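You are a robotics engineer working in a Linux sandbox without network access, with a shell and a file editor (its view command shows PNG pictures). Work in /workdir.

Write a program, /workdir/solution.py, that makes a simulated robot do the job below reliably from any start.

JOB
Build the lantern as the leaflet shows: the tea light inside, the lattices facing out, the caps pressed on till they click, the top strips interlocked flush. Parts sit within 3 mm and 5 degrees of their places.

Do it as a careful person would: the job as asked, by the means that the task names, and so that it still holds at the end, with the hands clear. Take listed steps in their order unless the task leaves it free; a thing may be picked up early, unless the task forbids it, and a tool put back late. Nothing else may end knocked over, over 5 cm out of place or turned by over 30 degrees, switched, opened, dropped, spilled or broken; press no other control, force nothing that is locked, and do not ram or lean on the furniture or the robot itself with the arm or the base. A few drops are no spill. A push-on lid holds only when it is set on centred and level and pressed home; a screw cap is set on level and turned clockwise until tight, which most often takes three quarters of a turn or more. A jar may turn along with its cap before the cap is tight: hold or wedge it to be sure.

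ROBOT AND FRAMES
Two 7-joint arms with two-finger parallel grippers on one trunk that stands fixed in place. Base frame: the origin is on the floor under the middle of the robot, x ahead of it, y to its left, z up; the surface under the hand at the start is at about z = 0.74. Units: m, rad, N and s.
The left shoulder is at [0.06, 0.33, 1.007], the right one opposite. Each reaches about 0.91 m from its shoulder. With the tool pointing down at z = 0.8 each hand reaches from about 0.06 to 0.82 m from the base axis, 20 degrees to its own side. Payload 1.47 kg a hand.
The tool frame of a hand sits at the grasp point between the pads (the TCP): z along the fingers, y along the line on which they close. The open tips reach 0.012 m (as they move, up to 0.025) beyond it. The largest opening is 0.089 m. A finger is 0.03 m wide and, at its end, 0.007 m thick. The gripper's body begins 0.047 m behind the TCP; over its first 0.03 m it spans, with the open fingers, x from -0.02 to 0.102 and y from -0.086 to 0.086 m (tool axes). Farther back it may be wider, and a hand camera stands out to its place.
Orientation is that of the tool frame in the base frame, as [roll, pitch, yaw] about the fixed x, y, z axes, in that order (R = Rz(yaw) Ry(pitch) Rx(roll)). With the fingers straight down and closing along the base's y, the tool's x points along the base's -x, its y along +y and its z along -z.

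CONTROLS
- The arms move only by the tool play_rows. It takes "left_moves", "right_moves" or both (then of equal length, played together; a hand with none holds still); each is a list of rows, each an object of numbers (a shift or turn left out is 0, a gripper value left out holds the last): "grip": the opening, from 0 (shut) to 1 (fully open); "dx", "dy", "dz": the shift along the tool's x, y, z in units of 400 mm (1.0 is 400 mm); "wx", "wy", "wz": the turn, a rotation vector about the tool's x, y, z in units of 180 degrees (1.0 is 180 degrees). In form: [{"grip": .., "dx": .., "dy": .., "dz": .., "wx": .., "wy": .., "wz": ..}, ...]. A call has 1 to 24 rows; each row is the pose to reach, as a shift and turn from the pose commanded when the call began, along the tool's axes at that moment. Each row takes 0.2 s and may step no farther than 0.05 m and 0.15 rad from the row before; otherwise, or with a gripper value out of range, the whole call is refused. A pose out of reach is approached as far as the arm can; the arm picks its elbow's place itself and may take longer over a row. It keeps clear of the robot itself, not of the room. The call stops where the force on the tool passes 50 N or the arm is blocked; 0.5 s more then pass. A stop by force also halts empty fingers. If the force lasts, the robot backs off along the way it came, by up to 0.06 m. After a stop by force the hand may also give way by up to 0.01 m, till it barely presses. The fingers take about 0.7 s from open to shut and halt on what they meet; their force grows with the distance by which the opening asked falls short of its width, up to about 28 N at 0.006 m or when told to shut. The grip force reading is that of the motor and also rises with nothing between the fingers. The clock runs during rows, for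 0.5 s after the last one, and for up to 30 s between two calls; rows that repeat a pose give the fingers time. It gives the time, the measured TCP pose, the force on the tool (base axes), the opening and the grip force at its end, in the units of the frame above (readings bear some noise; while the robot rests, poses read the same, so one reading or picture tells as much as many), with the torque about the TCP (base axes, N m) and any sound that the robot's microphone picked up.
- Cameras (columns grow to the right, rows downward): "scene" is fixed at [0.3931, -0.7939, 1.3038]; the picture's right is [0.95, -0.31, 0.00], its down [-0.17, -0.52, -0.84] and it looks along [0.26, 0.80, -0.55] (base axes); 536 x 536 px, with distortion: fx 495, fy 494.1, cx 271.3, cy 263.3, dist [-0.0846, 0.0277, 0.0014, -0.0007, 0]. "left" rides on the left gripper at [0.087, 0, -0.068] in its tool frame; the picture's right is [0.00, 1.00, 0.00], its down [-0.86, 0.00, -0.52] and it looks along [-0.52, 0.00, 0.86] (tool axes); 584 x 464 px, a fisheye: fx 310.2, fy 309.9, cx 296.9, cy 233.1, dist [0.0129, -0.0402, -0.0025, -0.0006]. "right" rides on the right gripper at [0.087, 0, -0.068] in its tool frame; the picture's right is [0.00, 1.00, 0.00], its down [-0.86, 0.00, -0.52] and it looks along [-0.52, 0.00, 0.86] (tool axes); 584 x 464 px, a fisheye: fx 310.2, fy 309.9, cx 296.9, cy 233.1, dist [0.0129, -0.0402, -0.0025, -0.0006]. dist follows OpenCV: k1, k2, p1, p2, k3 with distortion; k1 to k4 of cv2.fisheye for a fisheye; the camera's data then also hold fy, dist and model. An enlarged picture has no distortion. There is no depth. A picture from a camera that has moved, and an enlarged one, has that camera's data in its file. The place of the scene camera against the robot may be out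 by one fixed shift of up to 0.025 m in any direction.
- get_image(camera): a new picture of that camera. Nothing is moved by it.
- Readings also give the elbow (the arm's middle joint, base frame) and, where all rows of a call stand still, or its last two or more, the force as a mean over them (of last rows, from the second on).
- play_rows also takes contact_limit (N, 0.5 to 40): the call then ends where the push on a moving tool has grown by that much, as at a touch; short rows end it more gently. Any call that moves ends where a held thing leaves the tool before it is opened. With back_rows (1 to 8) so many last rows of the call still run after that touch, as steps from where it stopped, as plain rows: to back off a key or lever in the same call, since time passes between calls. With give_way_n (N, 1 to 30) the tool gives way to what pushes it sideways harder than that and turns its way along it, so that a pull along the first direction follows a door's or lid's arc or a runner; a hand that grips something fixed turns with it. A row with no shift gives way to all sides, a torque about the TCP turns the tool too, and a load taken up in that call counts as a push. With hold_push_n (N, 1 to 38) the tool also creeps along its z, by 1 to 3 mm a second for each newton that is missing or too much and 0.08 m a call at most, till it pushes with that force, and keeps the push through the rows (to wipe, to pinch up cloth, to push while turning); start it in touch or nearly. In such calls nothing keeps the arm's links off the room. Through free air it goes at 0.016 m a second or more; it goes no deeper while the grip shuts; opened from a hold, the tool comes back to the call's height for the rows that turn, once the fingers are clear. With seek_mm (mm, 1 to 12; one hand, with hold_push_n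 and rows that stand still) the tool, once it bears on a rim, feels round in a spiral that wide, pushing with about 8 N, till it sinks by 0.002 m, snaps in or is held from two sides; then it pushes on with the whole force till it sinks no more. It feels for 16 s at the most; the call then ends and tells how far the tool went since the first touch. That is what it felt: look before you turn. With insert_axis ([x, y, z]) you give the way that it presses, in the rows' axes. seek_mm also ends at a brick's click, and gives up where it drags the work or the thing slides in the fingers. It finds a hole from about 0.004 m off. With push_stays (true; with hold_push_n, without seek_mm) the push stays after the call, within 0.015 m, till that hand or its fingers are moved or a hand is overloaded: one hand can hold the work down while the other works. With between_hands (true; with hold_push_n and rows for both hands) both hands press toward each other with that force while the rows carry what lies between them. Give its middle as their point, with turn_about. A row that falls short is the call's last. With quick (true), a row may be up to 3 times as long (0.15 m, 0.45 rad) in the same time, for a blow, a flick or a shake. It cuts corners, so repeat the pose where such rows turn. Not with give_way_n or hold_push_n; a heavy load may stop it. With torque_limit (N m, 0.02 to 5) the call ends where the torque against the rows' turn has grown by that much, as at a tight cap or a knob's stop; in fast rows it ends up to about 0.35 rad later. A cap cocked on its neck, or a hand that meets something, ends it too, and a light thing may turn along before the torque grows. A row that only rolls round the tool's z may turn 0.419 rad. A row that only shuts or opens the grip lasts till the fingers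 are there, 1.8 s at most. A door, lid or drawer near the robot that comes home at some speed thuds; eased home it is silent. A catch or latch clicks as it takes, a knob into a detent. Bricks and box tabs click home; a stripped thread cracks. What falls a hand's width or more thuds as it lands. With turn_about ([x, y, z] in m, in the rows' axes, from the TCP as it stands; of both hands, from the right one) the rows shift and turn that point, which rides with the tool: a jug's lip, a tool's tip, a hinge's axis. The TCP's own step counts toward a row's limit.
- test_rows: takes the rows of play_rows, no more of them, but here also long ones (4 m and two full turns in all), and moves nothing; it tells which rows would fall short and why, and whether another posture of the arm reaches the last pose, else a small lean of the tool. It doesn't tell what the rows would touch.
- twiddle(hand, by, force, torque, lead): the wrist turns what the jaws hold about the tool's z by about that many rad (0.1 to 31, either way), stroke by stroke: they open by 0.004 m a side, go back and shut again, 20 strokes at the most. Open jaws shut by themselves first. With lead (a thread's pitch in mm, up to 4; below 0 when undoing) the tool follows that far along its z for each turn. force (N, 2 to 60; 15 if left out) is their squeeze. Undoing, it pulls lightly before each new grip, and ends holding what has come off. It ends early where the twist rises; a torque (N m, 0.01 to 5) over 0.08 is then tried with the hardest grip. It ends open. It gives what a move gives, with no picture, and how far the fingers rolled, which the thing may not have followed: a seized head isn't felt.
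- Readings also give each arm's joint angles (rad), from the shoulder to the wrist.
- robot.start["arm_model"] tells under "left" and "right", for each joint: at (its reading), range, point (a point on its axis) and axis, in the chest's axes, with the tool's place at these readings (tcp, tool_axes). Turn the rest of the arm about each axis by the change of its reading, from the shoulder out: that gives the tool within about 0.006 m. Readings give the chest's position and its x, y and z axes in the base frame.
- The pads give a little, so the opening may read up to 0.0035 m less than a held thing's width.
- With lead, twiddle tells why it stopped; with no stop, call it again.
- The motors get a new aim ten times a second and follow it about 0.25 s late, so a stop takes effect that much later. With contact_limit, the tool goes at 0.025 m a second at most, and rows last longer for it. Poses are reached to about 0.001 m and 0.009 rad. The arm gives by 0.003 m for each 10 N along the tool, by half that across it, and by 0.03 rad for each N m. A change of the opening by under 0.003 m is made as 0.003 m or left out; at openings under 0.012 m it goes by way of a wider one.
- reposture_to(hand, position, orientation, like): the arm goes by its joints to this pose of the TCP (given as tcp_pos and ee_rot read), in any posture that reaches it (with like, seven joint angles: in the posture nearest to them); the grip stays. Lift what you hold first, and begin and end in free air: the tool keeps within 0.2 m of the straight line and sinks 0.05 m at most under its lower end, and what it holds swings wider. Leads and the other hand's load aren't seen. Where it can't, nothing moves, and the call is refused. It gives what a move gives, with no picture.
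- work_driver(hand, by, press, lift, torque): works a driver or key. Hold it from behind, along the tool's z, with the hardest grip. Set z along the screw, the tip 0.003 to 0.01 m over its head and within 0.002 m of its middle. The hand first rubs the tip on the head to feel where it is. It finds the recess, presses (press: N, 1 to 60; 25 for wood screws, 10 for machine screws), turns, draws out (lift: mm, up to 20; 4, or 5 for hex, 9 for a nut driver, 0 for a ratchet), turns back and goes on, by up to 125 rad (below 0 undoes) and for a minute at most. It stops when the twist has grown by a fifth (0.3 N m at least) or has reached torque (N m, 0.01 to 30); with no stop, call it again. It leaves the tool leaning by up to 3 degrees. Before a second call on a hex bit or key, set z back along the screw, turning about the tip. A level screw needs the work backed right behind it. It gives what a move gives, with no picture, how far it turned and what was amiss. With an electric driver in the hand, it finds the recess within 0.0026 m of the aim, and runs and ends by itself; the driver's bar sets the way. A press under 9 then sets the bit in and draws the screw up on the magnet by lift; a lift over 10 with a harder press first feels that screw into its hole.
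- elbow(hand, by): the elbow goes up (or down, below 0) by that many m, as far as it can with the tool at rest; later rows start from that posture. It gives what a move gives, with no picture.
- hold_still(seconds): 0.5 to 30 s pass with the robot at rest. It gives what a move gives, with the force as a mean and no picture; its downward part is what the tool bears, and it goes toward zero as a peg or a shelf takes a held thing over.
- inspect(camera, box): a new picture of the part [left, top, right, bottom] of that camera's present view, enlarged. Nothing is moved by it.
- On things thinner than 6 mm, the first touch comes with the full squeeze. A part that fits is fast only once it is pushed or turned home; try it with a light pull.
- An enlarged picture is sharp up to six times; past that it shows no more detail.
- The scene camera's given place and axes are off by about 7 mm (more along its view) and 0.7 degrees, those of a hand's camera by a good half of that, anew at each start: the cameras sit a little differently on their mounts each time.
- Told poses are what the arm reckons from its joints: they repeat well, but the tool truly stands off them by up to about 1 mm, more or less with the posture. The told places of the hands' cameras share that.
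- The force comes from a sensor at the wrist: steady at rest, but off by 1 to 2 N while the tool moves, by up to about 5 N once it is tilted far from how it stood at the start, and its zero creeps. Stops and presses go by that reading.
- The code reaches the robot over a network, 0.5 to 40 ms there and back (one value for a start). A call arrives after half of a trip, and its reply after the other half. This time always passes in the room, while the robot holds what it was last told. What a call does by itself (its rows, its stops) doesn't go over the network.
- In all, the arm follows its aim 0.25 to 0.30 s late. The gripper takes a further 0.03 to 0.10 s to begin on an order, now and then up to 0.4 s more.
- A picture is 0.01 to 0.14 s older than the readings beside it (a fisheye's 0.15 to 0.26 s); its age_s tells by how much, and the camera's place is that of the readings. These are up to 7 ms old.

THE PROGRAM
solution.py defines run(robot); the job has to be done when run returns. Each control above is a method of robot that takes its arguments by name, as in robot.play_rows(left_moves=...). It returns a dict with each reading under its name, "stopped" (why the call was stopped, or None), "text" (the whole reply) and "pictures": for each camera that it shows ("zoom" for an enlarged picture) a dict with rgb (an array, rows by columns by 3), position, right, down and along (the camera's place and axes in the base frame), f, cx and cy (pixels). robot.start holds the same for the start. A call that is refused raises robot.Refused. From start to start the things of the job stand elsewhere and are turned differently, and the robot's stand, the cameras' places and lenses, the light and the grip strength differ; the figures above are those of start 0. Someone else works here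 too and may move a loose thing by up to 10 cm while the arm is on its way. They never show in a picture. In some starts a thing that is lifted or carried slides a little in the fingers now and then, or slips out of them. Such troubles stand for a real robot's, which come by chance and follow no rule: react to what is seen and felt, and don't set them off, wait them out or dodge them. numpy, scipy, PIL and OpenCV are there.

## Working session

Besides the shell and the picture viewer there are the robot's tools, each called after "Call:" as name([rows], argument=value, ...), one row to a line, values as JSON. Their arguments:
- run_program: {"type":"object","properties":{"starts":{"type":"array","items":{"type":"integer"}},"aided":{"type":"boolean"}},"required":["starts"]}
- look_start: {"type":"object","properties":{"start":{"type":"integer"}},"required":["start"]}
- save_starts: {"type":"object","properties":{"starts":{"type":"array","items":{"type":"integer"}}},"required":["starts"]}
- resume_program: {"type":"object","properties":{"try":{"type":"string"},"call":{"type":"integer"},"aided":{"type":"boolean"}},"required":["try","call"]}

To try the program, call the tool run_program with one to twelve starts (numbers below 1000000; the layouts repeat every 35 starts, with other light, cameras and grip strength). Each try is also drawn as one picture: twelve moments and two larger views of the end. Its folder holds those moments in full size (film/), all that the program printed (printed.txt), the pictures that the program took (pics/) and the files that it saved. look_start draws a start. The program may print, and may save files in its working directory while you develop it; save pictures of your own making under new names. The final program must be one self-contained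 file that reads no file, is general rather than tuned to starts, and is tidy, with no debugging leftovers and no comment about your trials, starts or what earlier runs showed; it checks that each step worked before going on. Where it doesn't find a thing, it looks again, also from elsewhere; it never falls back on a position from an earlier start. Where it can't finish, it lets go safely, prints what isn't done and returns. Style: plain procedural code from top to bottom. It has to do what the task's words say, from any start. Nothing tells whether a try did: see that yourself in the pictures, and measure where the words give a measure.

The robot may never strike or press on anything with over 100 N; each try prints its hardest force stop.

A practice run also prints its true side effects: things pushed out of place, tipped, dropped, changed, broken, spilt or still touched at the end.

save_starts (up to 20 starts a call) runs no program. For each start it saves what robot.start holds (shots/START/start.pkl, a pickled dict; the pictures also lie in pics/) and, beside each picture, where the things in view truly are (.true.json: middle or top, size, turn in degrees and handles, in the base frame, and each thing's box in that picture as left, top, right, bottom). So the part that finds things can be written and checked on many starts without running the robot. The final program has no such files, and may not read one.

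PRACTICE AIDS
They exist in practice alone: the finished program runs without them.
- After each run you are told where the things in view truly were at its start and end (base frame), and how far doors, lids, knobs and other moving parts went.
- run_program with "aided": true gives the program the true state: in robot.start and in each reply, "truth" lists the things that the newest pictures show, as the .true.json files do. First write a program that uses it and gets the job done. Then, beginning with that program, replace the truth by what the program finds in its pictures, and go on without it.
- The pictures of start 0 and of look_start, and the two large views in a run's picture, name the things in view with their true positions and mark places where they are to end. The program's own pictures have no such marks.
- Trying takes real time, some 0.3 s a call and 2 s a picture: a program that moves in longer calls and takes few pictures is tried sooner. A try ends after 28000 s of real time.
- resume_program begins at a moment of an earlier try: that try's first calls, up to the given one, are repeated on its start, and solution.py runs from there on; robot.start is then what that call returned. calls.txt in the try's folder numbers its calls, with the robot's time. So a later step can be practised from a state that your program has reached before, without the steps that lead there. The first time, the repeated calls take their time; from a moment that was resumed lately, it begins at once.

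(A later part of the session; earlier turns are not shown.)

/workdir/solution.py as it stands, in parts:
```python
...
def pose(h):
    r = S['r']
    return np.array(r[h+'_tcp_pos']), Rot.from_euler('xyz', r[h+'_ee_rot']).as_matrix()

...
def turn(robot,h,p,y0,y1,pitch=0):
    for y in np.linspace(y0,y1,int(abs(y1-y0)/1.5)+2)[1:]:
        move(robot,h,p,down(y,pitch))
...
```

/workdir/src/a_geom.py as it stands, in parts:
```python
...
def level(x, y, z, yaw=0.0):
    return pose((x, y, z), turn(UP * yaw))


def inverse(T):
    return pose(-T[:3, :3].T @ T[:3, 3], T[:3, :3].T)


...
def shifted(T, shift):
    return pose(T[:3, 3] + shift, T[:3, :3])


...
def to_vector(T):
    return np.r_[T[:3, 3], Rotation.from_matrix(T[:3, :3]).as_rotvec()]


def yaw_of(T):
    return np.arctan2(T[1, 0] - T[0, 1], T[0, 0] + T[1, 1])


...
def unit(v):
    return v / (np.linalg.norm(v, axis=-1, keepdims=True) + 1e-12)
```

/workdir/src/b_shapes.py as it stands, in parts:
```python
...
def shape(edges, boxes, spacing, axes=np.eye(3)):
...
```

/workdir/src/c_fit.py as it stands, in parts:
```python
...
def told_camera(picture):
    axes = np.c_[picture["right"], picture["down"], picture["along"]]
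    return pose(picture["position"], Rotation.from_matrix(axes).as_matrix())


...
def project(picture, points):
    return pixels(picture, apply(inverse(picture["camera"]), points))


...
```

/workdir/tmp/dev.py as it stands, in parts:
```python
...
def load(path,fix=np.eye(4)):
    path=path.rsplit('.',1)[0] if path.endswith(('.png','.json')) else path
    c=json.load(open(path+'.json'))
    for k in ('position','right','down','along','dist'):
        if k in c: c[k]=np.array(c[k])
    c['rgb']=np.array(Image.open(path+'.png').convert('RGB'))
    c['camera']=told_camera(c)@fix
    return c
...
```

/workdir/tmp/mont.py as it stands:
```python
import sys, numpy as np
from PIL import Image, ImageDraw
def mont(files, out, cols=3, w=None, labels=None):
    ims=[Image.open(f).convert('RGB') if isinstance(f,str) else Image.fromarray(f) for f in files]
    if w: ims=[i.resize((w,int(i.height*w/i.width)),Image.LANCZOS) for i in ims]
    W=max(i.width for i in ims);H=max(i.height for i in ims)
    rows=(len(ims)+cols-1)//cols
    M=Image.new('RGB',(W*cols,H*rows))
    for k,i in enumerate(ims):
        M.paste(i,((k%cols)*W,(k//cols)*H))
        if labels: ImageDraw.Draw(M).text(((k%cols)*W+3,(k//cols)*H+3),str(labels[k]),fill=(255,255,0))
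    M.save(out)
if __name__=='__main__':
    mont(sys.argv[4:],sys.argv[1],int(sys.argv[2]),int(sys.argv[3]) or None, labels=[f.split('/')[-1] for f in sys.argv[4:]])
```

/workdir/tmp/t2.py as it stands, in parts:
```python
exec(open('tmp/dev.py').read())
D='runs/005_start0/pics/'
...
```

View /workdir/tmp/m.png

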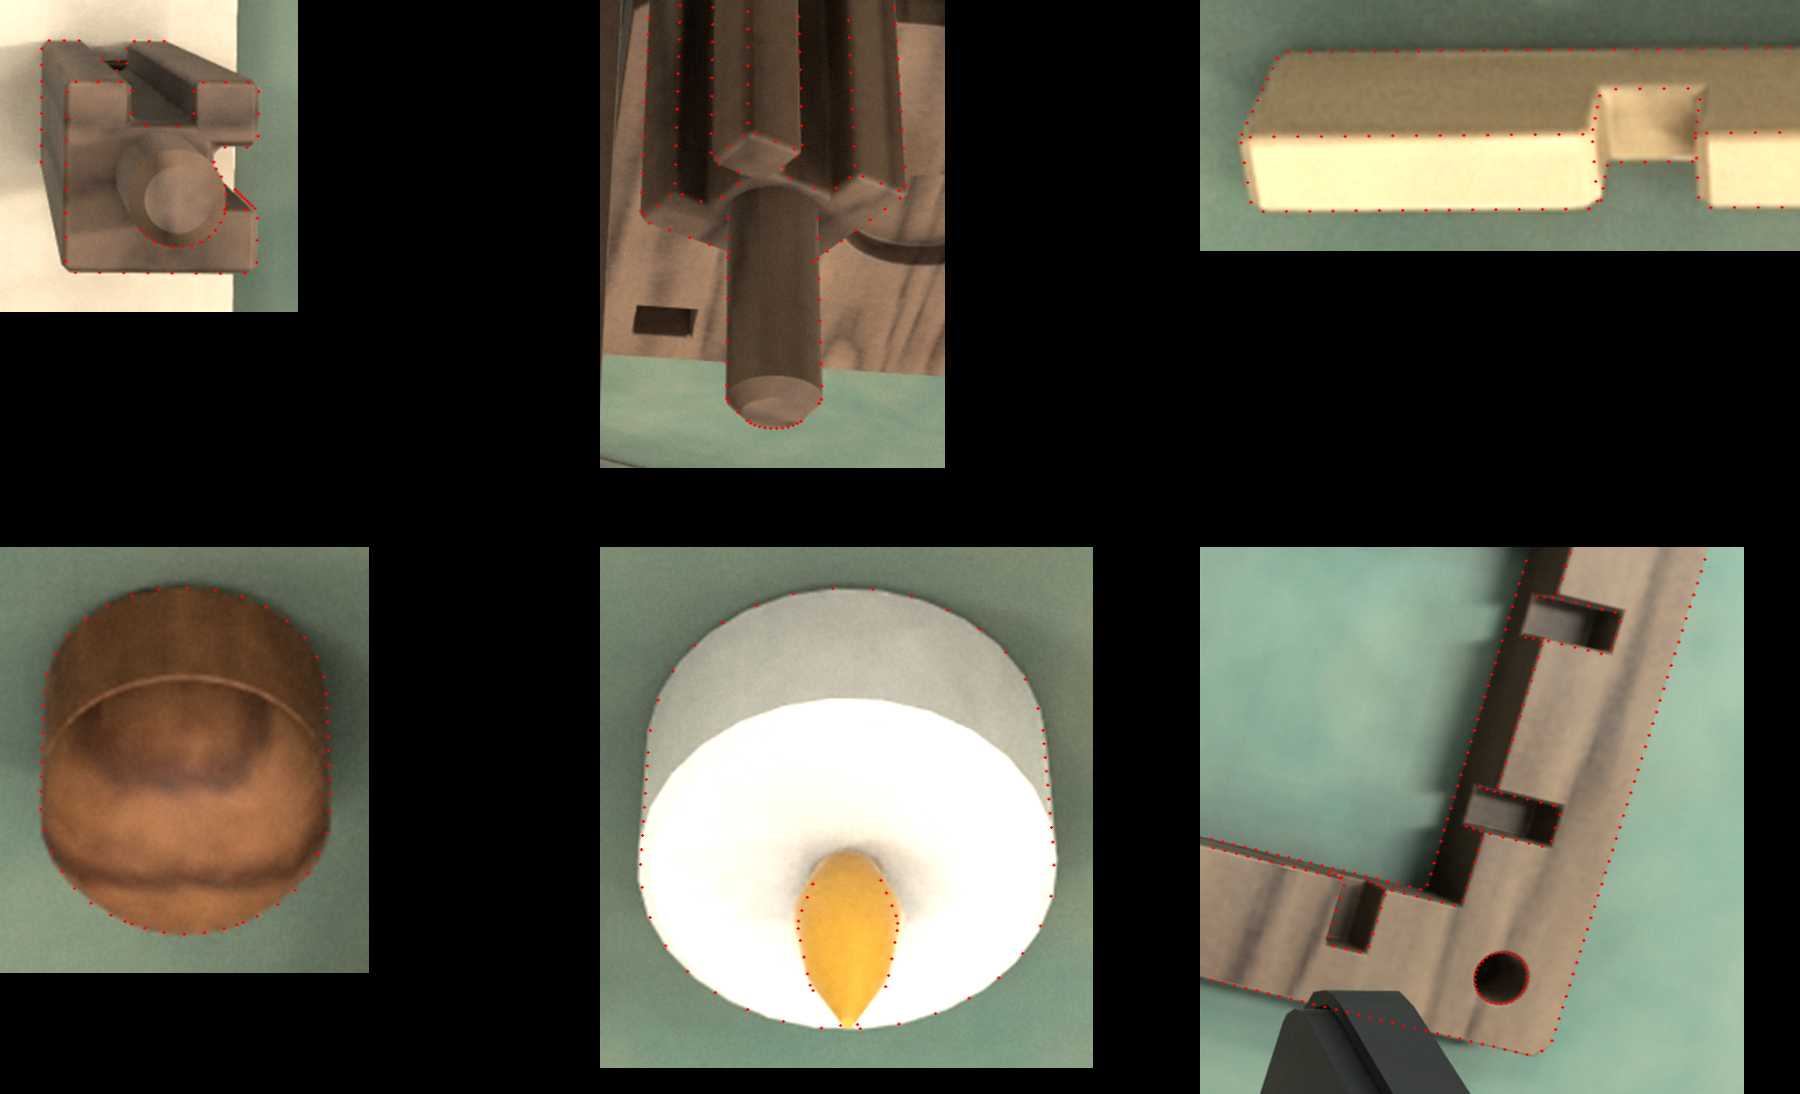

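```bash
cd /workdir; python3 -c "
import sys; sys.path.insert(0,'tmp')
from mont import mont
mont([f'shots/{i}/pics/000_right.png' for i in range(35)],'tmp/m0.png',7,280,list(range(35)))
"
```

```text
(no output)
```

View /workdir/tmp/m0.png

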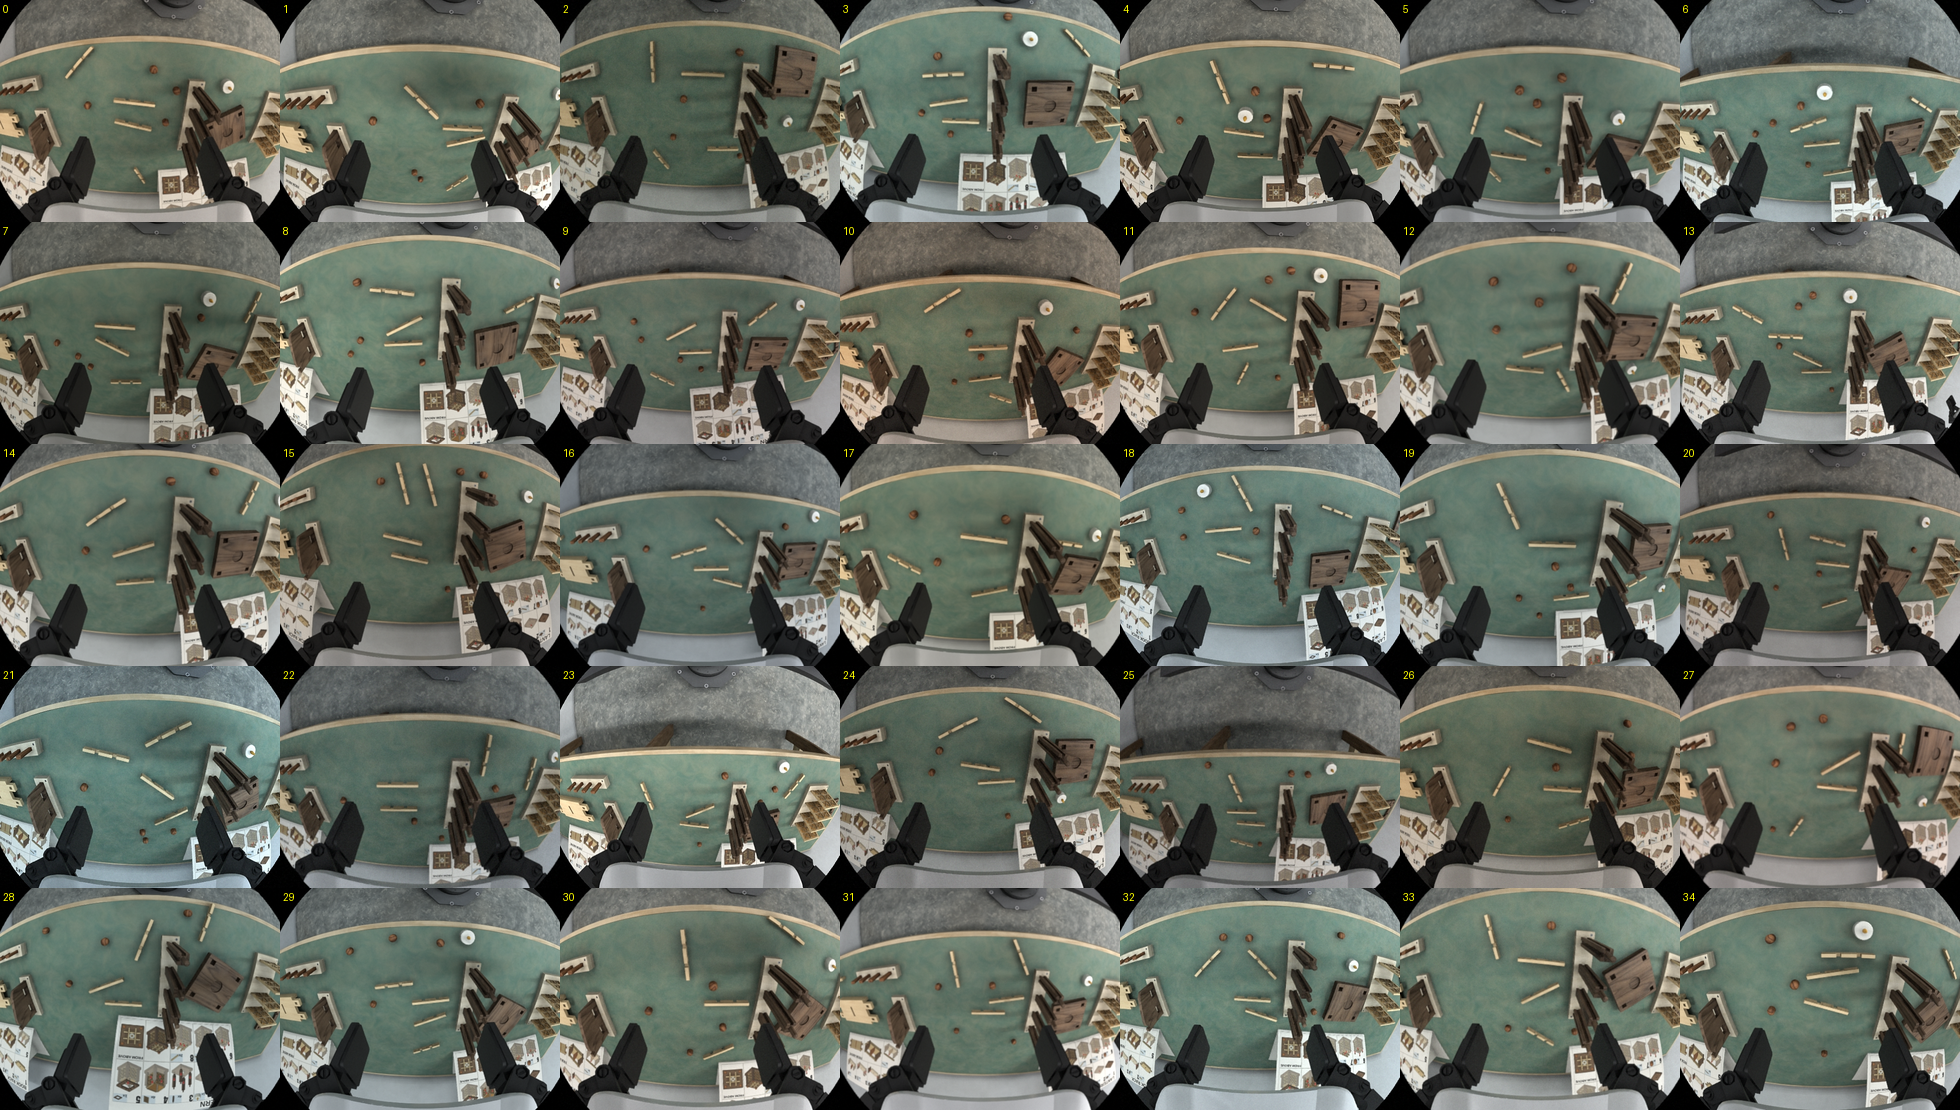

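```bash
cd /workdir; cat > src/d_arm.py <<'E'


# ---------------------------------------------------------------- the arms

HANDS = ("left", "right")
DOWN = np.diag([-1.0, 1.0, -1.0])
FULL_OPENING = 0.0888
UPPER_ARM, FOREARM, FOREARM_BEND, WRIST_OFFSET, WRIST_TO_TCP = 0.2977, 0.351, 0.2225, 0.0763, 0.2467

# What is known of the robot and the table; filled in by begin() and kept up to date as the work goes on.
cell = {}


class Trouble(Exception):
    """A step did not work out."""


def call(name, **arguments):
    reply = getattr(cell["robot"], name)(**arguments)
    if "left_tcp_pos" in reply:
        cell["reading"] = reply
    return reply


def tool(hand):
    reading = cell["reading"]
    return pose(reading[hand + "_tcp_pos"], Rotation.from_euler("xyz", reading[hand + "_ee_rot"]).as_matrix())


def opening(hand):
    return cell["reading"][hand + "_width"]


def aim(position, yaw, lean=(0.0, 0.0)):
    """A tool pose: fingers down, turned by yaw, then leant so that they point along lean (rad) as well."""
    return pose(position, turn((lean[1], -lean[0], 0)) @ turn(UP * yaw) @ DOWN)


def yaw_and_lean(hand, T):
    """The reverse of aim(). The yaw is counted so that the wrist's stop is never crossed between two poses."""
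    fingers = T[:3, 2]
    lean = unit(fingers[:2]) * np.arccos(np.clip(-fingers[2], -1, 1))
    yaw = yaw_of(turn((-lean[1], lean[0], 0)) @ T[:3, :3] @ DOWN)
    out = T[:3, 3] - WRIST_TO_TCP * fingers - cell["shoulder"][hand]
    bearing = np.arctan2(out[1], out[0])
    return bearing + (yaw - bearing) % (2 * np.pi), lean


def posture(hand, T):
    """The arm's usual posture for a tool pose: its wrist and elbow, and how far it is from its limits (below 0: beyond)."""
    shoulder, fingers = cell["shoulder"][hand], T[:3, 2]
    out = T[:3, 3] - WRIST_TO_TCP * fingers - shoulder
    across = unit(out - (out @ fingers) * fingers)
    out = out - WRIST_OFFSET * across
    stretch = np.linalg.norm(out)
    at_wrist = np.arccos(np.clip((FOREARM ** 2 + stretch ** 2 - UPPER_ARM ** 2) / (2 * FOREARM * stretch), -1, 1))
    slope = np.arctan2(out @ across, out @ fingers) - at_wrist
    roll_room = np.arccos(np.clip(-T[:3, 0] @ across, -1, 1))
    ease = min((0.638 - stretch) / 0.06, (stretch - 0.16) / 0.06, (slope - FOREARM_BEND - 0.15) / 0.4, (roll_room - 0.75) / 0.5)
    wrist = shoulder + out
    return wrist, wrist - FOREARM * (np.cos(slope) * fingers + np.sin(slope) * across), ease


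def between(hand, start, end, step=0.04, swing=0.12):
    """Poses from start (left out) to end, in steps of at most that length and turn."""
    (yaw0, lean0), (yaw1, lean1) = yaw_and_lean(hand, start), yaw_and_lean(hand, end)
    shift = end[:3, 3] - start[:3, 3]
    count = max(1, int(np.ceil(max(np.linalg.norm(shift) / step, np.linalg.norm(np.r_[yaw1 - yaw0, lean1 - lean0]) / swing))))
    return [aim(start[:3, 3] + f * shift, yaw0 + f * (yaw1 - yaw0), lean0 + f * (lean1 - lean0))
            for f in np.arange(1, count + 1) / count]


def play(hand, poses, width=None, **options):
    """Send the tool through the poses. Returns why it was stopped, or None."""
    for first in range(0, len(poses), 24):
        chunk, back = poses[first:first + 24], inverse(cell["command"][hand])
        rows = [dict(zip(("dx", "dy", "dz", "wx", "wy", "wz"), (to_vector(back @ T) / ([0.4] * 3 + [np.pi] * 3)).tolist()))
                for T in chunk]
        if width is not None:
            rows[0]["grip"] = float(np.clip(width / FULL_OPENING, 0, 1))
        reply = call("play_rows", **{hand + "_moves": rows}, **options)
        cell["command"][hand] = chunk[-1]
        if reply["stopped"]:
            cell["command"][hand] = tool(hand)
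            return reply["stopped"]
    return None


def begin(robot):
    start = robot.start
    cell.update(robot=robot, reading=start, shoulder={}, mount={}, camera_fix={}, command={})
    for hand in HANDS:
        model = start["arm_model"][hand]
        cell["shoulder"][hand] = np.array(start["chest position"]) + model["point"][0]
        cell["command"][hand] = tool(hand)
        cell["mount"][hand] = inverse(tool(hand)) @ told_camera(start["pictures"][hand])
        cell["camera_fix"][hand] = np.eye(4)


def centre_wrist(hand):
    """Rise clear of the table and roll the tool to the middle of the last joint's range."""
    model = cell["robot"].start["arm_model"][hand]
    roll = -cell["reading"][hand + "_joint angles"][6] * np.sign(np.dot(model["axis"][6], model["tool_axes"][2]))
    start = cell["command"][hand]
    rise = max(0.0, 1.09 - start[2, 3])
    play(hand, [shifted(start, UP * rise * f) for f in np.linspace(0.2, 1, 5)]
         + [shifted(start, UP * rise) @ level(0, 0, 0, roll * f) for f in np.linspace(0, 1, 16)[1:]])
E
cat > tmp/build.sh <<'E'
#!/bin/bash
# usage: build.sh [extra files appended]
cd /workdir; cat src/*.py "$@" > solution.py; python3 -c "import ast;ast.parse(open('solution.py').read())"
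E
chmod +x tmp/build.sh
cat > tmp/x_survey.py <<'E'
def goto(h,T,**k):
    s=play(h,between(h,cell['command'][h],T)+[T,T],**k)
    return to_vector(inverse(T)@tool(h))*1000,s
def run(robot):
    np.set_printoptions(precision=2,suppress=True,linewidth=170)
    begin(robot)
    for h,s in (('right',-1),('left',1)):
        centre_wrist(h); goto(h,aim((0.33,s*0.6,1.12),np.pi+s*0.7))
    for h,s,ys in (('right',-1,(-0.35,-0.05)),('left',1,(0.52,0.2))):
        for x,y in ((0.38,ys[0]),(0.68,ys[0]),(0.68,ys[1]),(0.38,ys[1])):
            T=aim((x,y,1.1),np.pi,(0.55,0))
            e=goto(h,T); robot.get_image(camera=h)
            if robot.start['left_tcp_pos'][0]>0.58: print(h,e,cell['reading'][h+'_joint angles'],round(posture(h,T)[2],2))
        goto(h,aim((0.33,s*0.6,1.12),np.pi+s*0.7))
    if robot.start['left_tcp_pos'][0]>0.58:
        h='left'; T=aim((0.6,0.1,1.0),2.0); print(goto(h,T))
        for d in [(0,0,-10),(0,0,-5),(1,0,0),(0,0,-3),(-1,0,0),(0,0,-3),(0,.5,0),(0,0,-3),(0,-.5,0),(0,0,0),(0,0,-3),(0,0,10),(0,0,-3),(0,0,-3),(0.3,0,-1),(0.3,0,-1),(0.3,0,-1),(-.3,0,-1),(-.3,0,-1),(0,0,-1)]:
            T=shifted(T,np.array(d)*MM); goto(h,T); print(d,(tool(h)[:3,3]-T[:3,3])*1000,to_vector(inverse(T)@tool(h))[3:]*1000)
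E
tmp/build.sh tmp/x_survey.py
```

```text
(no output)
```

Call:
run_program(starts=[0,23,19,28])

```text
start 0: the program ran to its end; ended at 72 s after 43 calls; force stops 0; side effects: none; picture: runs/007_start0/film.png
truly, at the start (base frame, m): lantern base middle [0.615, 0.077, 0.751], turned -153.0 degrees; battery tea light middle [0.455, 0.028, 0.76], turned -34.0 degrees; grooved post middle [0.47, -0.07, 0.826], turned -180.0 degrees; lattice panel middle [0.48, 0.28, 0.806], turned -90.0 degrees; notched strip middle [0.853, -0.219, 0.748], turned 20.0 degrees; grooved post middle [0.535, -0.07, 0.826], turned 90.0 degrees; lattice panel middle [0.54, 0.28, 0.806], turned -90.0 degrees; notched strip middle [0.398, -0.373, 0.748], turned 131.0 degrees; grooved post middle [0.6, -0.07, 0.826], turned 90.0 degrees; lattice panel middle [0.6, 0.28, 0.806], turned -90.0 degrees; notched strip middle [0.59, -0.237, 0.748], turned -105.0 degrees; grooved post middle [0.665, -0.07, 0.826], turned -180.0 degrees; lattice panel middle [0.66, 0.28, 0.806], turned -90.0 degrees; notched strip middle [0.513, -0.232, 0.748], turned -97.0 degrees; lantern top frame middle [0.616, 0.46, 0.747], turned 167.0 degrees; cherry cap middle [0.478, -0.121, 0.749], turned -89.0 degrees
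truly, at the end (base frame, m): lantern base middle [0.615, 0.077, 0.751], turned -153.0 degrees; battery tea light middle [0.455, 0.028, 0.76], turned -34.0 degrees; grooved post middle [0.47, -0.07, 0.826], turned -180.0 degrees; lattice panel middle [0.48, 0.28, 0.806], turned -90.0 degrees; notched strip middle [0.853, -0.219, 0.748], turned 20.0 degrees; grooved post middle [0.535, -0.07, 0.826], turned 90.0 degrees; lattice panel middle [0.54, 0.28, 0.806], turned -90.0 degrees; notched strip middle [0.398, -0.373, 0.748], turned 131.0 degrees; grooved post middle [0.6, -0.07, 0.826], turned 90.0 degrees; lattice panel middle [0.6, 0.28, 0.806], turned -90.0 degrees; notched strip middle [0.59, -0.237, 0.748], turned -105.0 degrees; grooved post middle [0.665, -0.07, 0.826], turned -180.0 degrees; lattice panel middle [0.66, 0.28, 0.806], turned -90.0 degrees; notched strip middle [0.513, -0.232, 0.748], turned -97.0 degrees; lantern top frame middle [0.616, 0.46, 0.747], turned 167.0 degrees; cherry cap middle [0.478, -0.121, 0.749], turned -89.0 degrees
right (array([ 0.07, -0.1 , -0.31,  0.55,  1.  ,  1.7 ]), None) [0.443, -1.075, -0.326, 2.599, -0.45, 1.066, 0.318] 2.06
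right (array([-0.6 ,  0.4 ,  0.22, -0.45,  1.  ,  1.7 ]), None) [0.716, 0.112, -0.792, 1.782, 0.157, 0.735, -0.136] 1.45
right (array([0.03, 0.3 , 0.14, 0.55, 1.  , 1.7 ]), None) [1.005, 0.398, -0.656, 1.431, 0.012, 0.881, 0.447] 1.21
right (array([-0.13,  0.3 , -0.55,  0.55,  1.  ,  1.7 ]), None) [1.381, -0.501, -0.354, 2.238, -0.703, 1.166, 1.262] 1.99
left (array([-0.24,  0.1 ,  0.2 , -5.59,  0.  , -0.  ]), None) [-0.403, -0.737, -0.234, 2.456, 0.188, 0.962, -0.688] 1.99
left (array([ 0.19,  0.8 , -0.12,  0.55, -2.  ,  1.71]), None) [-0.234, 0.201, -0.124, 1.616, 0.279, 0.824, -0.489] 1.62
left (array([-0.09,  0.4 , -0.05, -0.64, -3.  ,  1.71]), None) [0.169, 0.138, 0.077, 1.702, -0.194, 0.777, 0.344] 1.52
left (array([-0.46, -0.1 ,  0.18, -1.59,  2.  ,  0.  ]), None) [0.29, -0.876, 0.173, 2.546, -0.108, 0.96, 0.473] 2.02
(array([ 0.46,  0.43, -0.1 ,  5.59,  2.  ,  0.4 ]), None)
(0, 0, -10) [-0.1 -0.7 -0.2] [5.59 2.   0.4 ]
(0, 0, -5) [-0.3 -0.5  0.3] [5.59 2.   0.4 ]
(1, 0, 0) [-0.2 -0.8  0.3] [5.59 2.   0.4 ]
(0, 0, -3) [-0.1 -0.9  0.1] [5.59 2.   0.4 ]
(-1, 0, 0) [-0.1 -0.4  0.3] [5.59 2.   0.4 ]
(0, 0, -3) [-0.2 -0.7  0.2] [5.59 2.   0.4 ]
(0, 0.5, 0) [ 0.2 -0.1  0.4] [5.59 2.   0.4 ]
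(0, 0, -3) [ 0.3 -0.3  0.3] [5.59 2.   0.4 ]
(0, -0.5, 0) [ 0.  -0.8  0.3] [5.59 2.   0.4 ]
(0, 0, 0) [ 0.  -0.7  0.3] [5.59 2.   0.4 ]
(0, 0, -3) [ 0.  -0.5  0.1] [5.59 2.   0.4 ]
(0, 0, 10) [-0.5 -0.8 -0.2] [5.59 2.   0.4 ]
(0, 0, -3) [-0.4 -0.8 -0.4] [5.59 2.   0.4 ]
(0, 0, -3) [-0.2 -0.7 -0.6] [3.59 2.   0.4 ]
(0.3, 0, -1) [-0.4 -0.8  0.7] [5.59 2.   0.4 ]
(0.3, 0, -1) [ 0.  -1.  -0.2] [5.59 2.   0.4 ]
(0.3, 0, -1) [-0.1 -0.8 -0.3] [5.59 2.   0.4 ]
(-0.3, 0, -1) [ 0.2 -0.9 -0.2] [5.59 2.   0.4 ]
(-0.3, 0, -1) [-0.6 -0.4 -0.1] [5.59 2.   0.4 ]
(0, 0, -1) [-0.6 -0.4 -0.2] [5.59 2.   0.4 ]

start 23: the program ran to its end; ended at 43 s after 22 calls; force stops 0; side effects: none; picture: runs/007_start23/film.png
truly, at the start (base frame, m): lantern base middle [0.759, 0.208, 0.751], turned 103.0 degrees; battery tea light middle [0.483, 0.217, 0.76], turned 150.0 degrees; grooved post middle [0.57, 0.08, 0.826], turned 180.0 degrees; lattice panel middle [0.58, 0.43, 0.806], turned -90.0 degrees; notched strip middle [0.6, -0.22, 0.748], turned -171.0 degrees; grooved post middle [0.635, 0.08, 0.826], turned 90.0 degrees; lattice panel middle [0.64, 0.43, 0.806], turned -90.0 degrees; notched strip middle [0.561, 0.291, 0.748], turned 151.0 degrees; grooved post middle [0.7, 0.08, 0.826], turned 90.0 degrees; lattice panel middle [0.7, 0.43, 0.806], turned -90.0 degrees; notched strip middle [0.662, -0.044, 0.748], turned -61.0 degrees; grooved post middle [0.765, 0.08, 0.826], turned 180.0 degrees; lattice panel middle [0.76, 0.43, 0.806], turned -90.0 degrees; notched strip middle [0.736, -0.065, 0.748], turned -100.0 degrees; lantern top frame middle [0.726, 0.605, 0.747], turned 5.0 degrees; cherry cap middle [0.573, 0.213, 0.749], turned -176.0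 degrees
truly, at the end (base frame, m): lantern base middle [0.759, 0.208, 0.751], turned 103.0 degrees; battery tea light middle [0.483, 0.217, 0.76], turned 150.0 degrees; grooved post middle [0.57, 0.08, 0.826], turned 180.0 degrees; lattice panel middle [0.58, 0.43, 0.806], turned -90.0 degrees; notched strip middle [0.6, -0.22, 0.748], turned -171.0 degrees; grooved post middle [0.635, 0.08, 0.826], turned 90.0 degrees; lattice panel middle [0.64, 0.43, 0.806], turned -90.0 degrees; notched strip middle [0.561, 0.291, 0.748], turned 151.0 degrees; grooved post middle [0.7, 0.08, 0.826], turned 90.0 degrees; lattice panel middle [0.7, 0.43, 0.806], turned -90.0 degrees; notched strip middle [0.662, -0.044, 0.748], turned -61.0 degrees; grooved post middle [0.765, 0.08, 0.826], turned 180.0 degrees; lattice panel middle [0.76, 0.43, 0.806], turned -90.0 degrees; notched strip middle [0.736, -0.065, 0.748], turned -100.0 degrees; lantern top frame middle [0.726, 0.605, 0.747], turned 5.0 degrees; cherry cap middle [0.573, 0.213, 0.749], turned -176.0 degrees

start 19: the program ran to its end; ended at 44 s after 22 calls; force stops 0; side effects: none; picture: runs/007_start19/film.png
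truly, at the start (base frame, m): lantern base middle [0.563, 0.086, 0.751], turned -81.0 degrees; battery tea light middle [0.735, 0.239, 0.76], turned -144.0 degrees; grooved post middle [0.47, -0.07, 0.826], turned -180.0 degrees; lattice panel middle [0.48, 0.28, 0.806], turned -90.0 degrees; notched strip middle [0.464, -0.303, 0.748], turned 19.0 degrees; grooved post middle [0.535, -0.07, 0.826], turned 90.0 degrees; lattice panel middle [0.54, 0.28, 0.806], turned -90.0 degrees; notched strip middle [0.696, 0.066, 0.748], turned 121.0 degrees; grooved post middle [0.6, -0.07, 0.826], turned 90.0 degrees; lattice panel middle [0.6, 0.28, 0.806], turned -90.0 degrees; notched strip middle [0.558, -0.206, 0.748], turned -92.0 degrees; grooved post middle [0.665, -0.07, 0.826], turned -180.0 degrees; lattice panel middle [0.66, 0.28, 0.806], turned -90.0 degrees; notched strip middle [0.739, -0.14, 0.748], turned -83.0 degrees; lantern top frame middle [0.473, 0.46, 0.747], turned 146.0 degrees; cherry cap middle [0.84, -0.241, 0.749], turned 121.0 degrees
truly, at the end (base frame, m): lantern base middle [0.563, 0.086, 0.751], turned -81.0 degrees; battery tea light middle [0.735, 0.239, 0.76], turned -144.0 degrees; grooved post middle [0.47, -0.07, 0.826], turned -180.0 degrees; lattice panel middle [0.48, 0.28, 0.806], turned -90.0 degrees; notched strip middle [0.464, -0.303, 0.748], turned 19.0 degrees; grooved post middle [0.535, -0.07, 0.826], turned 90.0 degrees; lattice panel middle [0.54, 0.28, 0.806], turned -90.0 degrees; notched strip middle [0.696, 0.066, 0.748], turned 121.0 degrees; grooved post middle [0.6, -0.07, 0.826], turned 90.0 degrees; lattice panel middle [0.6, 0.28, 0.806], turned -90.0 degrees; notched strip middle [0.558, -0.206,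 0.748], turned -92.0 degrees; grooved post middle [0.665, -0.07, 0.826], turned -180.0 degrees; lattice panel middle [0.66, 0.28, 0.806], turned -90.0 degrees; notched strip middle [0.739, -0.14, 0.748], turned -83.0 degrees; lantern top frame middle [0.473, 0.46, 0.747], turned 146.0 degrees; cherry cap middle [0.84, -0.241, 0.749], turned 121.0 degrees

start 28: the program ran to its end; ended at 43 s after 22 calls; force stops 0; side effects: none; picture: runs/007_start28/film.png
truly, at the start (base frame, m): 
truly, at the end (base frame, m):
```

```bash
cd /workdir; ls runs; cat runs/*_start0/printed.txt | tail -29
```

```text
002_start1
004_start0
005_start0
006_start0
007_start0
007_start19
007_start23
007_start28
right (array([ 0.07, -0.1 , -0.31,  0.55,  1.  ,  1.7 ]), None) [0.443, -1.075, -0.326, 2.599, -0.45, 1.066, 0.318] 2.06
right (array([-0.6 ,  0.4 ,  0.22, -0.45,  1.  ,  1.7 ]), None) [0.716, 0.112, -0.792, 1.782, 0.157, 0.735, -0.136] 1.45
right (array([0.03, 0.3 , 0.14, 0.55, 1.  , 1.7 ]), None) [1.005, 0.398, -0.656, 1.431, 0.012, 0.881, 0.447] 1.21
right (array([-0.13,  0.3 , -0.55,  0.55,  1.  ,  1.7 ]), None) [1.381, -0.501, -0.354, 2.238, -0.703, 1.166, 1.262] 1.99
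left (array([-0.24,  0.1 ,  0.2 , -5.59,  0.  , -0.  ]), None) [-0.403, -0.737, -0.234, 2.456, 0.188, 0.962, -0.688] 1.99
left (array([ 0.19,  0.8 , -0.12,  0.55, -2.  ,  1.71]), None) [-0.234, 0.201, -0.124, 1.616, 0.279, 0.824, -0.489] 1.62
left (array([-0.09,  0.4 , -0.05, -0.64, -3.  ,  1.71]), None) [0.169, 0.138, 0.077, 1.702, -0.194, 0.777, 0.344] 1.52
left (array([-0.46, -0.1 ,  0.18, -1.59,  2.  ,  0.  ]), None) [0.29, -0.876, 0.173, 2.546, -0.108, 0.96, 0.473] 2.02
(array([ 0.46,  0.43, -0.1 ,  5.59,  2.  ,  0.4 ]), None)
(0, 0, -10) [-0.1 -0.7 -0.2] [5.59 2.   0.4 ]
(0, 0, -5) [-0.3 -0.5  0.3] [5.59 2.   0.4 ]
(1, 0, 0) [-0.2 -0.8  0.3] [5.59 2.   0.4 ]
(0, 0, -3) [-0.1 -0.9  0.1] [5.59 2.   0.4 ]
(-1, 0, 0) [-0.1 -0.4  0.3] [5.59 2.   0.4 ]
(0, 0, -3) [-0.2 -0.7  0.2] [5.59 2.   0.4 ]
(0, 0.5, 0) [ 0.2 -0.1  0.4] [5.59 2.   0.4 ]
(0, 0, -3) [ 0.3 -0.3  0.3] [5.59 2.   0.4 ]
(0, -0.5, 0) [ 0.  -0.8  0.3] [5.59 2.   0.4 ]
(0, 0, 0) [ 0.  -0.7  0.3] [5.59 2.   0.4 ]
(0, 0, -3) [ 0.  -0.5  0.1] [5.59 2.   0.4 ]
(0, 0, 10) [-0.5 -0.8 -0.2] [5.59 2.   0.4 ]
(0, 0, -3) [-0.4 -0.8 -0.4] [5.59 2.   0.4 ]
(0, 0, -3) [-0.2 -0.7 -0.6] [3.59 2.   0.4 ]
(0.3, 0, -1) [-0.4 -0.8  0.7] [5.59 2.   0.4 ]
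(0.3, 0, -1) [ 0.  -1.  -0.2] [5.59 2.   0.4 ]
(0.3, 0, -1) [-0.1 -0.8 -0.3] [5.59 2.   0.4 ]
(-0.3, 0, -1) [ 0.2 -0.9 -0.2] [5.59 2.   0.4 ]
(-0.3, 0, -1) [-0.6 -0.4 -0.1] [5.59 2.   0.4 ]
(0, 0, -1) [-0.6 -0.4 -0.2] [5.59 2.   0.4 ]
```

```bash
cd /workdir; cat > tmp/t3.py <<'E'
exec(open('tmp/dev.py').read())
ims=[]
for s in (0,23,28):
    fs=[f for f in sorted(glob.glob(f'runs/007_start{s}/pics/*.png')) if '000_' not in f]
    xs=np.arange(0.2,1.1,0.002); ys=np.arange(-0.75,0.85,0.002)
    P=np.stack([*np.meshgrid(xs,ys,indexing='ij'),np.full((len(xs),len(ys)),0.74)],-1)
    best=np.full(P.shape[:2],-9.); col=np.zeros((*P.shape[:2],3),np.uint8)
    H=np.zeros((300,300))
    for f in fs:
        p=load(f); uv=project(p,P).astype(np.float32)
        o=cv2.remap(cv2.GaussianBlur(p['rgb'],(0,0),0.7),uv,None,cv2.INTER_LINEAR)
        l=np.log(o+8.); a=l[...,0]-l[...,1]; b=l[...,2]-l[...,1]
        ok=o.mean(2)>30
        g=ok&(a<-0.1)&(b<0); ma,mb=np.median(a[g]),np.median(b[g])
        H+=np.histogram2d((b-mb)[ok],(a-ma)[ok],300,[[-.6,.3],[-.3,.6]])[0]
        sc=-(0.55*(a-ma)+0.45*(b-mb))-0.5*np.maximum(a-ma-0.15,0)*2; sc[~ok]=-1
        m=sc>best; best[m]=sc[m]; col[m]=o[m]
        print(f[-13:],round(ma,2),round(mb,2),end='; ')
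    print()
    ims+=[col[::-1,::-1].copy(),np.repeat(np.clip((best[::-1,::-1]+0.25)*800,0,255).astype(np.uint8)[...,None],3,2),np.repeat(np.clip(np.log(H+1)*40,0,255).astype(np.uint8)[...,None],3,2)]
M=np.concatenate([np.concatenate([ims[i],ims[i+1],cv2.resize(ims[i+2],(450,450))],1) for i in (0,3,6)],0)
Image.fromarray(M).save('tmp/m.png')
E
python3 tmp/t3.py
```

```text
008_right.png -0.12 -0.17; 011_right.png -0.12 -0.16; 013_right.png -0.12 -0.16; 016_right.png -0.12 -0.17; /020_left.png -0.19 -0.15; /022_left.png -0.18 -0.14; /025_left.png -0.18 -0.14; /027_left.png -0.19 -0.15; 
008_right.png -0.16 -0.12; 011_right.png -0.15 -0.11; 013_right.png -0.15 -0.11; 016_right.png -0.16 -0.12; /020_left.png -0.14 -0.11; /022_left.png -0.14 -0.11; /025_left.png -0.14 -0.11; /027_left.png -0.14 -0.11; 
008_right.png -0.2 -0.1; 011_right.png -0.2 -0.09; 013_right.png -0.2 -0.09; 016_right.png -0.2 -0.1; /020_left.png -0.17 -0.11; /022_left.png -0.17 -0.1; /025_left.png -0.16 -0.1; /027_left.png -0.17 -0.11; Traceback (most recent call last):
  File "/workdir/tmp/t3.py", line 21, in <module>
    M=np.concatenate([np.concatenate([ims[i],ims[i+1],cv2.resize(ims[i+2],(450,450))],1) for i in (0,3,6)],0)
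                      ~~~~~~~~~~~~~~^^^^^^^^^^^^^^^^^^^^^^^^^^^^^^^^^^^^^^^^^^^^^^^^^^^^
ValueError: all the input array dimensions except for the concatenation axis must match exactly, but along dimension 0, the array at index 0 has size 451 and the array at index 2 has size 450
```

View /workdir/tmp/m.png

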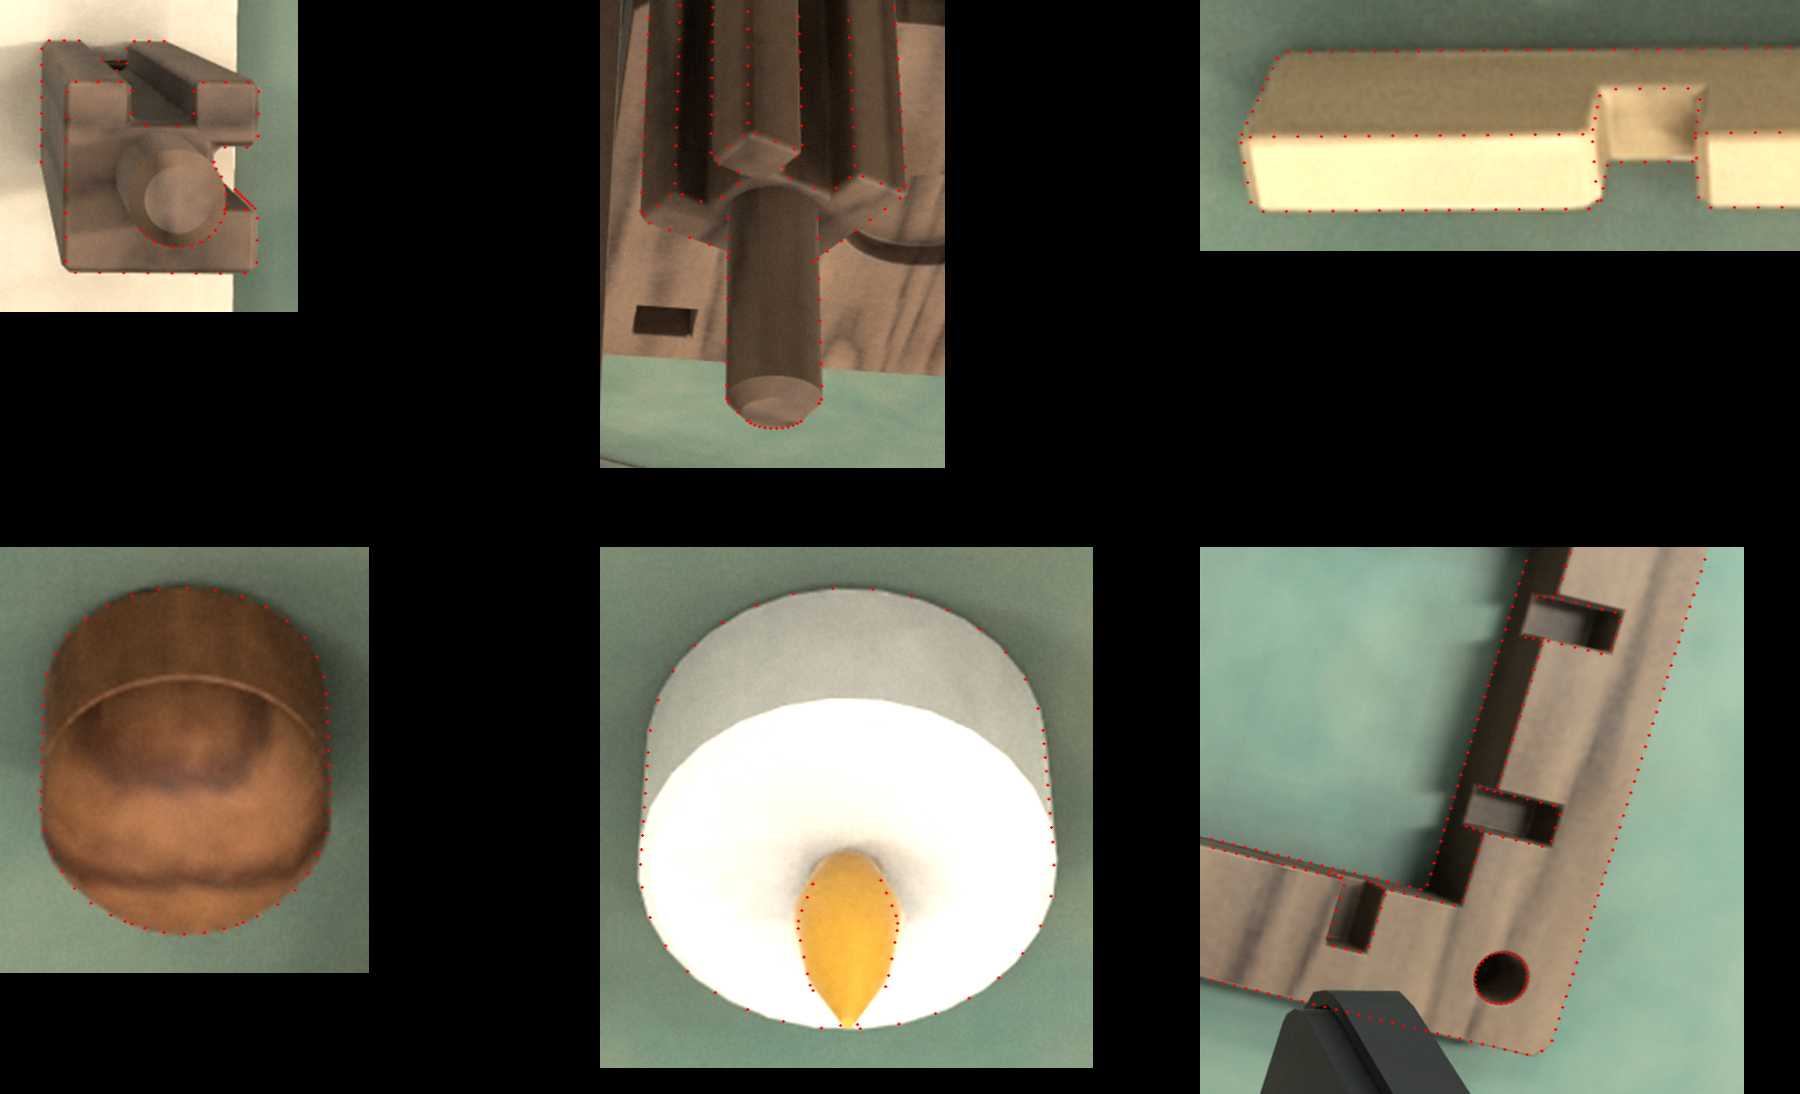

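```bash
cd /workdir; rm tmp/m.png; sed -i 's/(450,450)/(451,451)/' tmp/t3.py; python3 tmp/t3.py >/dev/null
```

```text
(no output)
```

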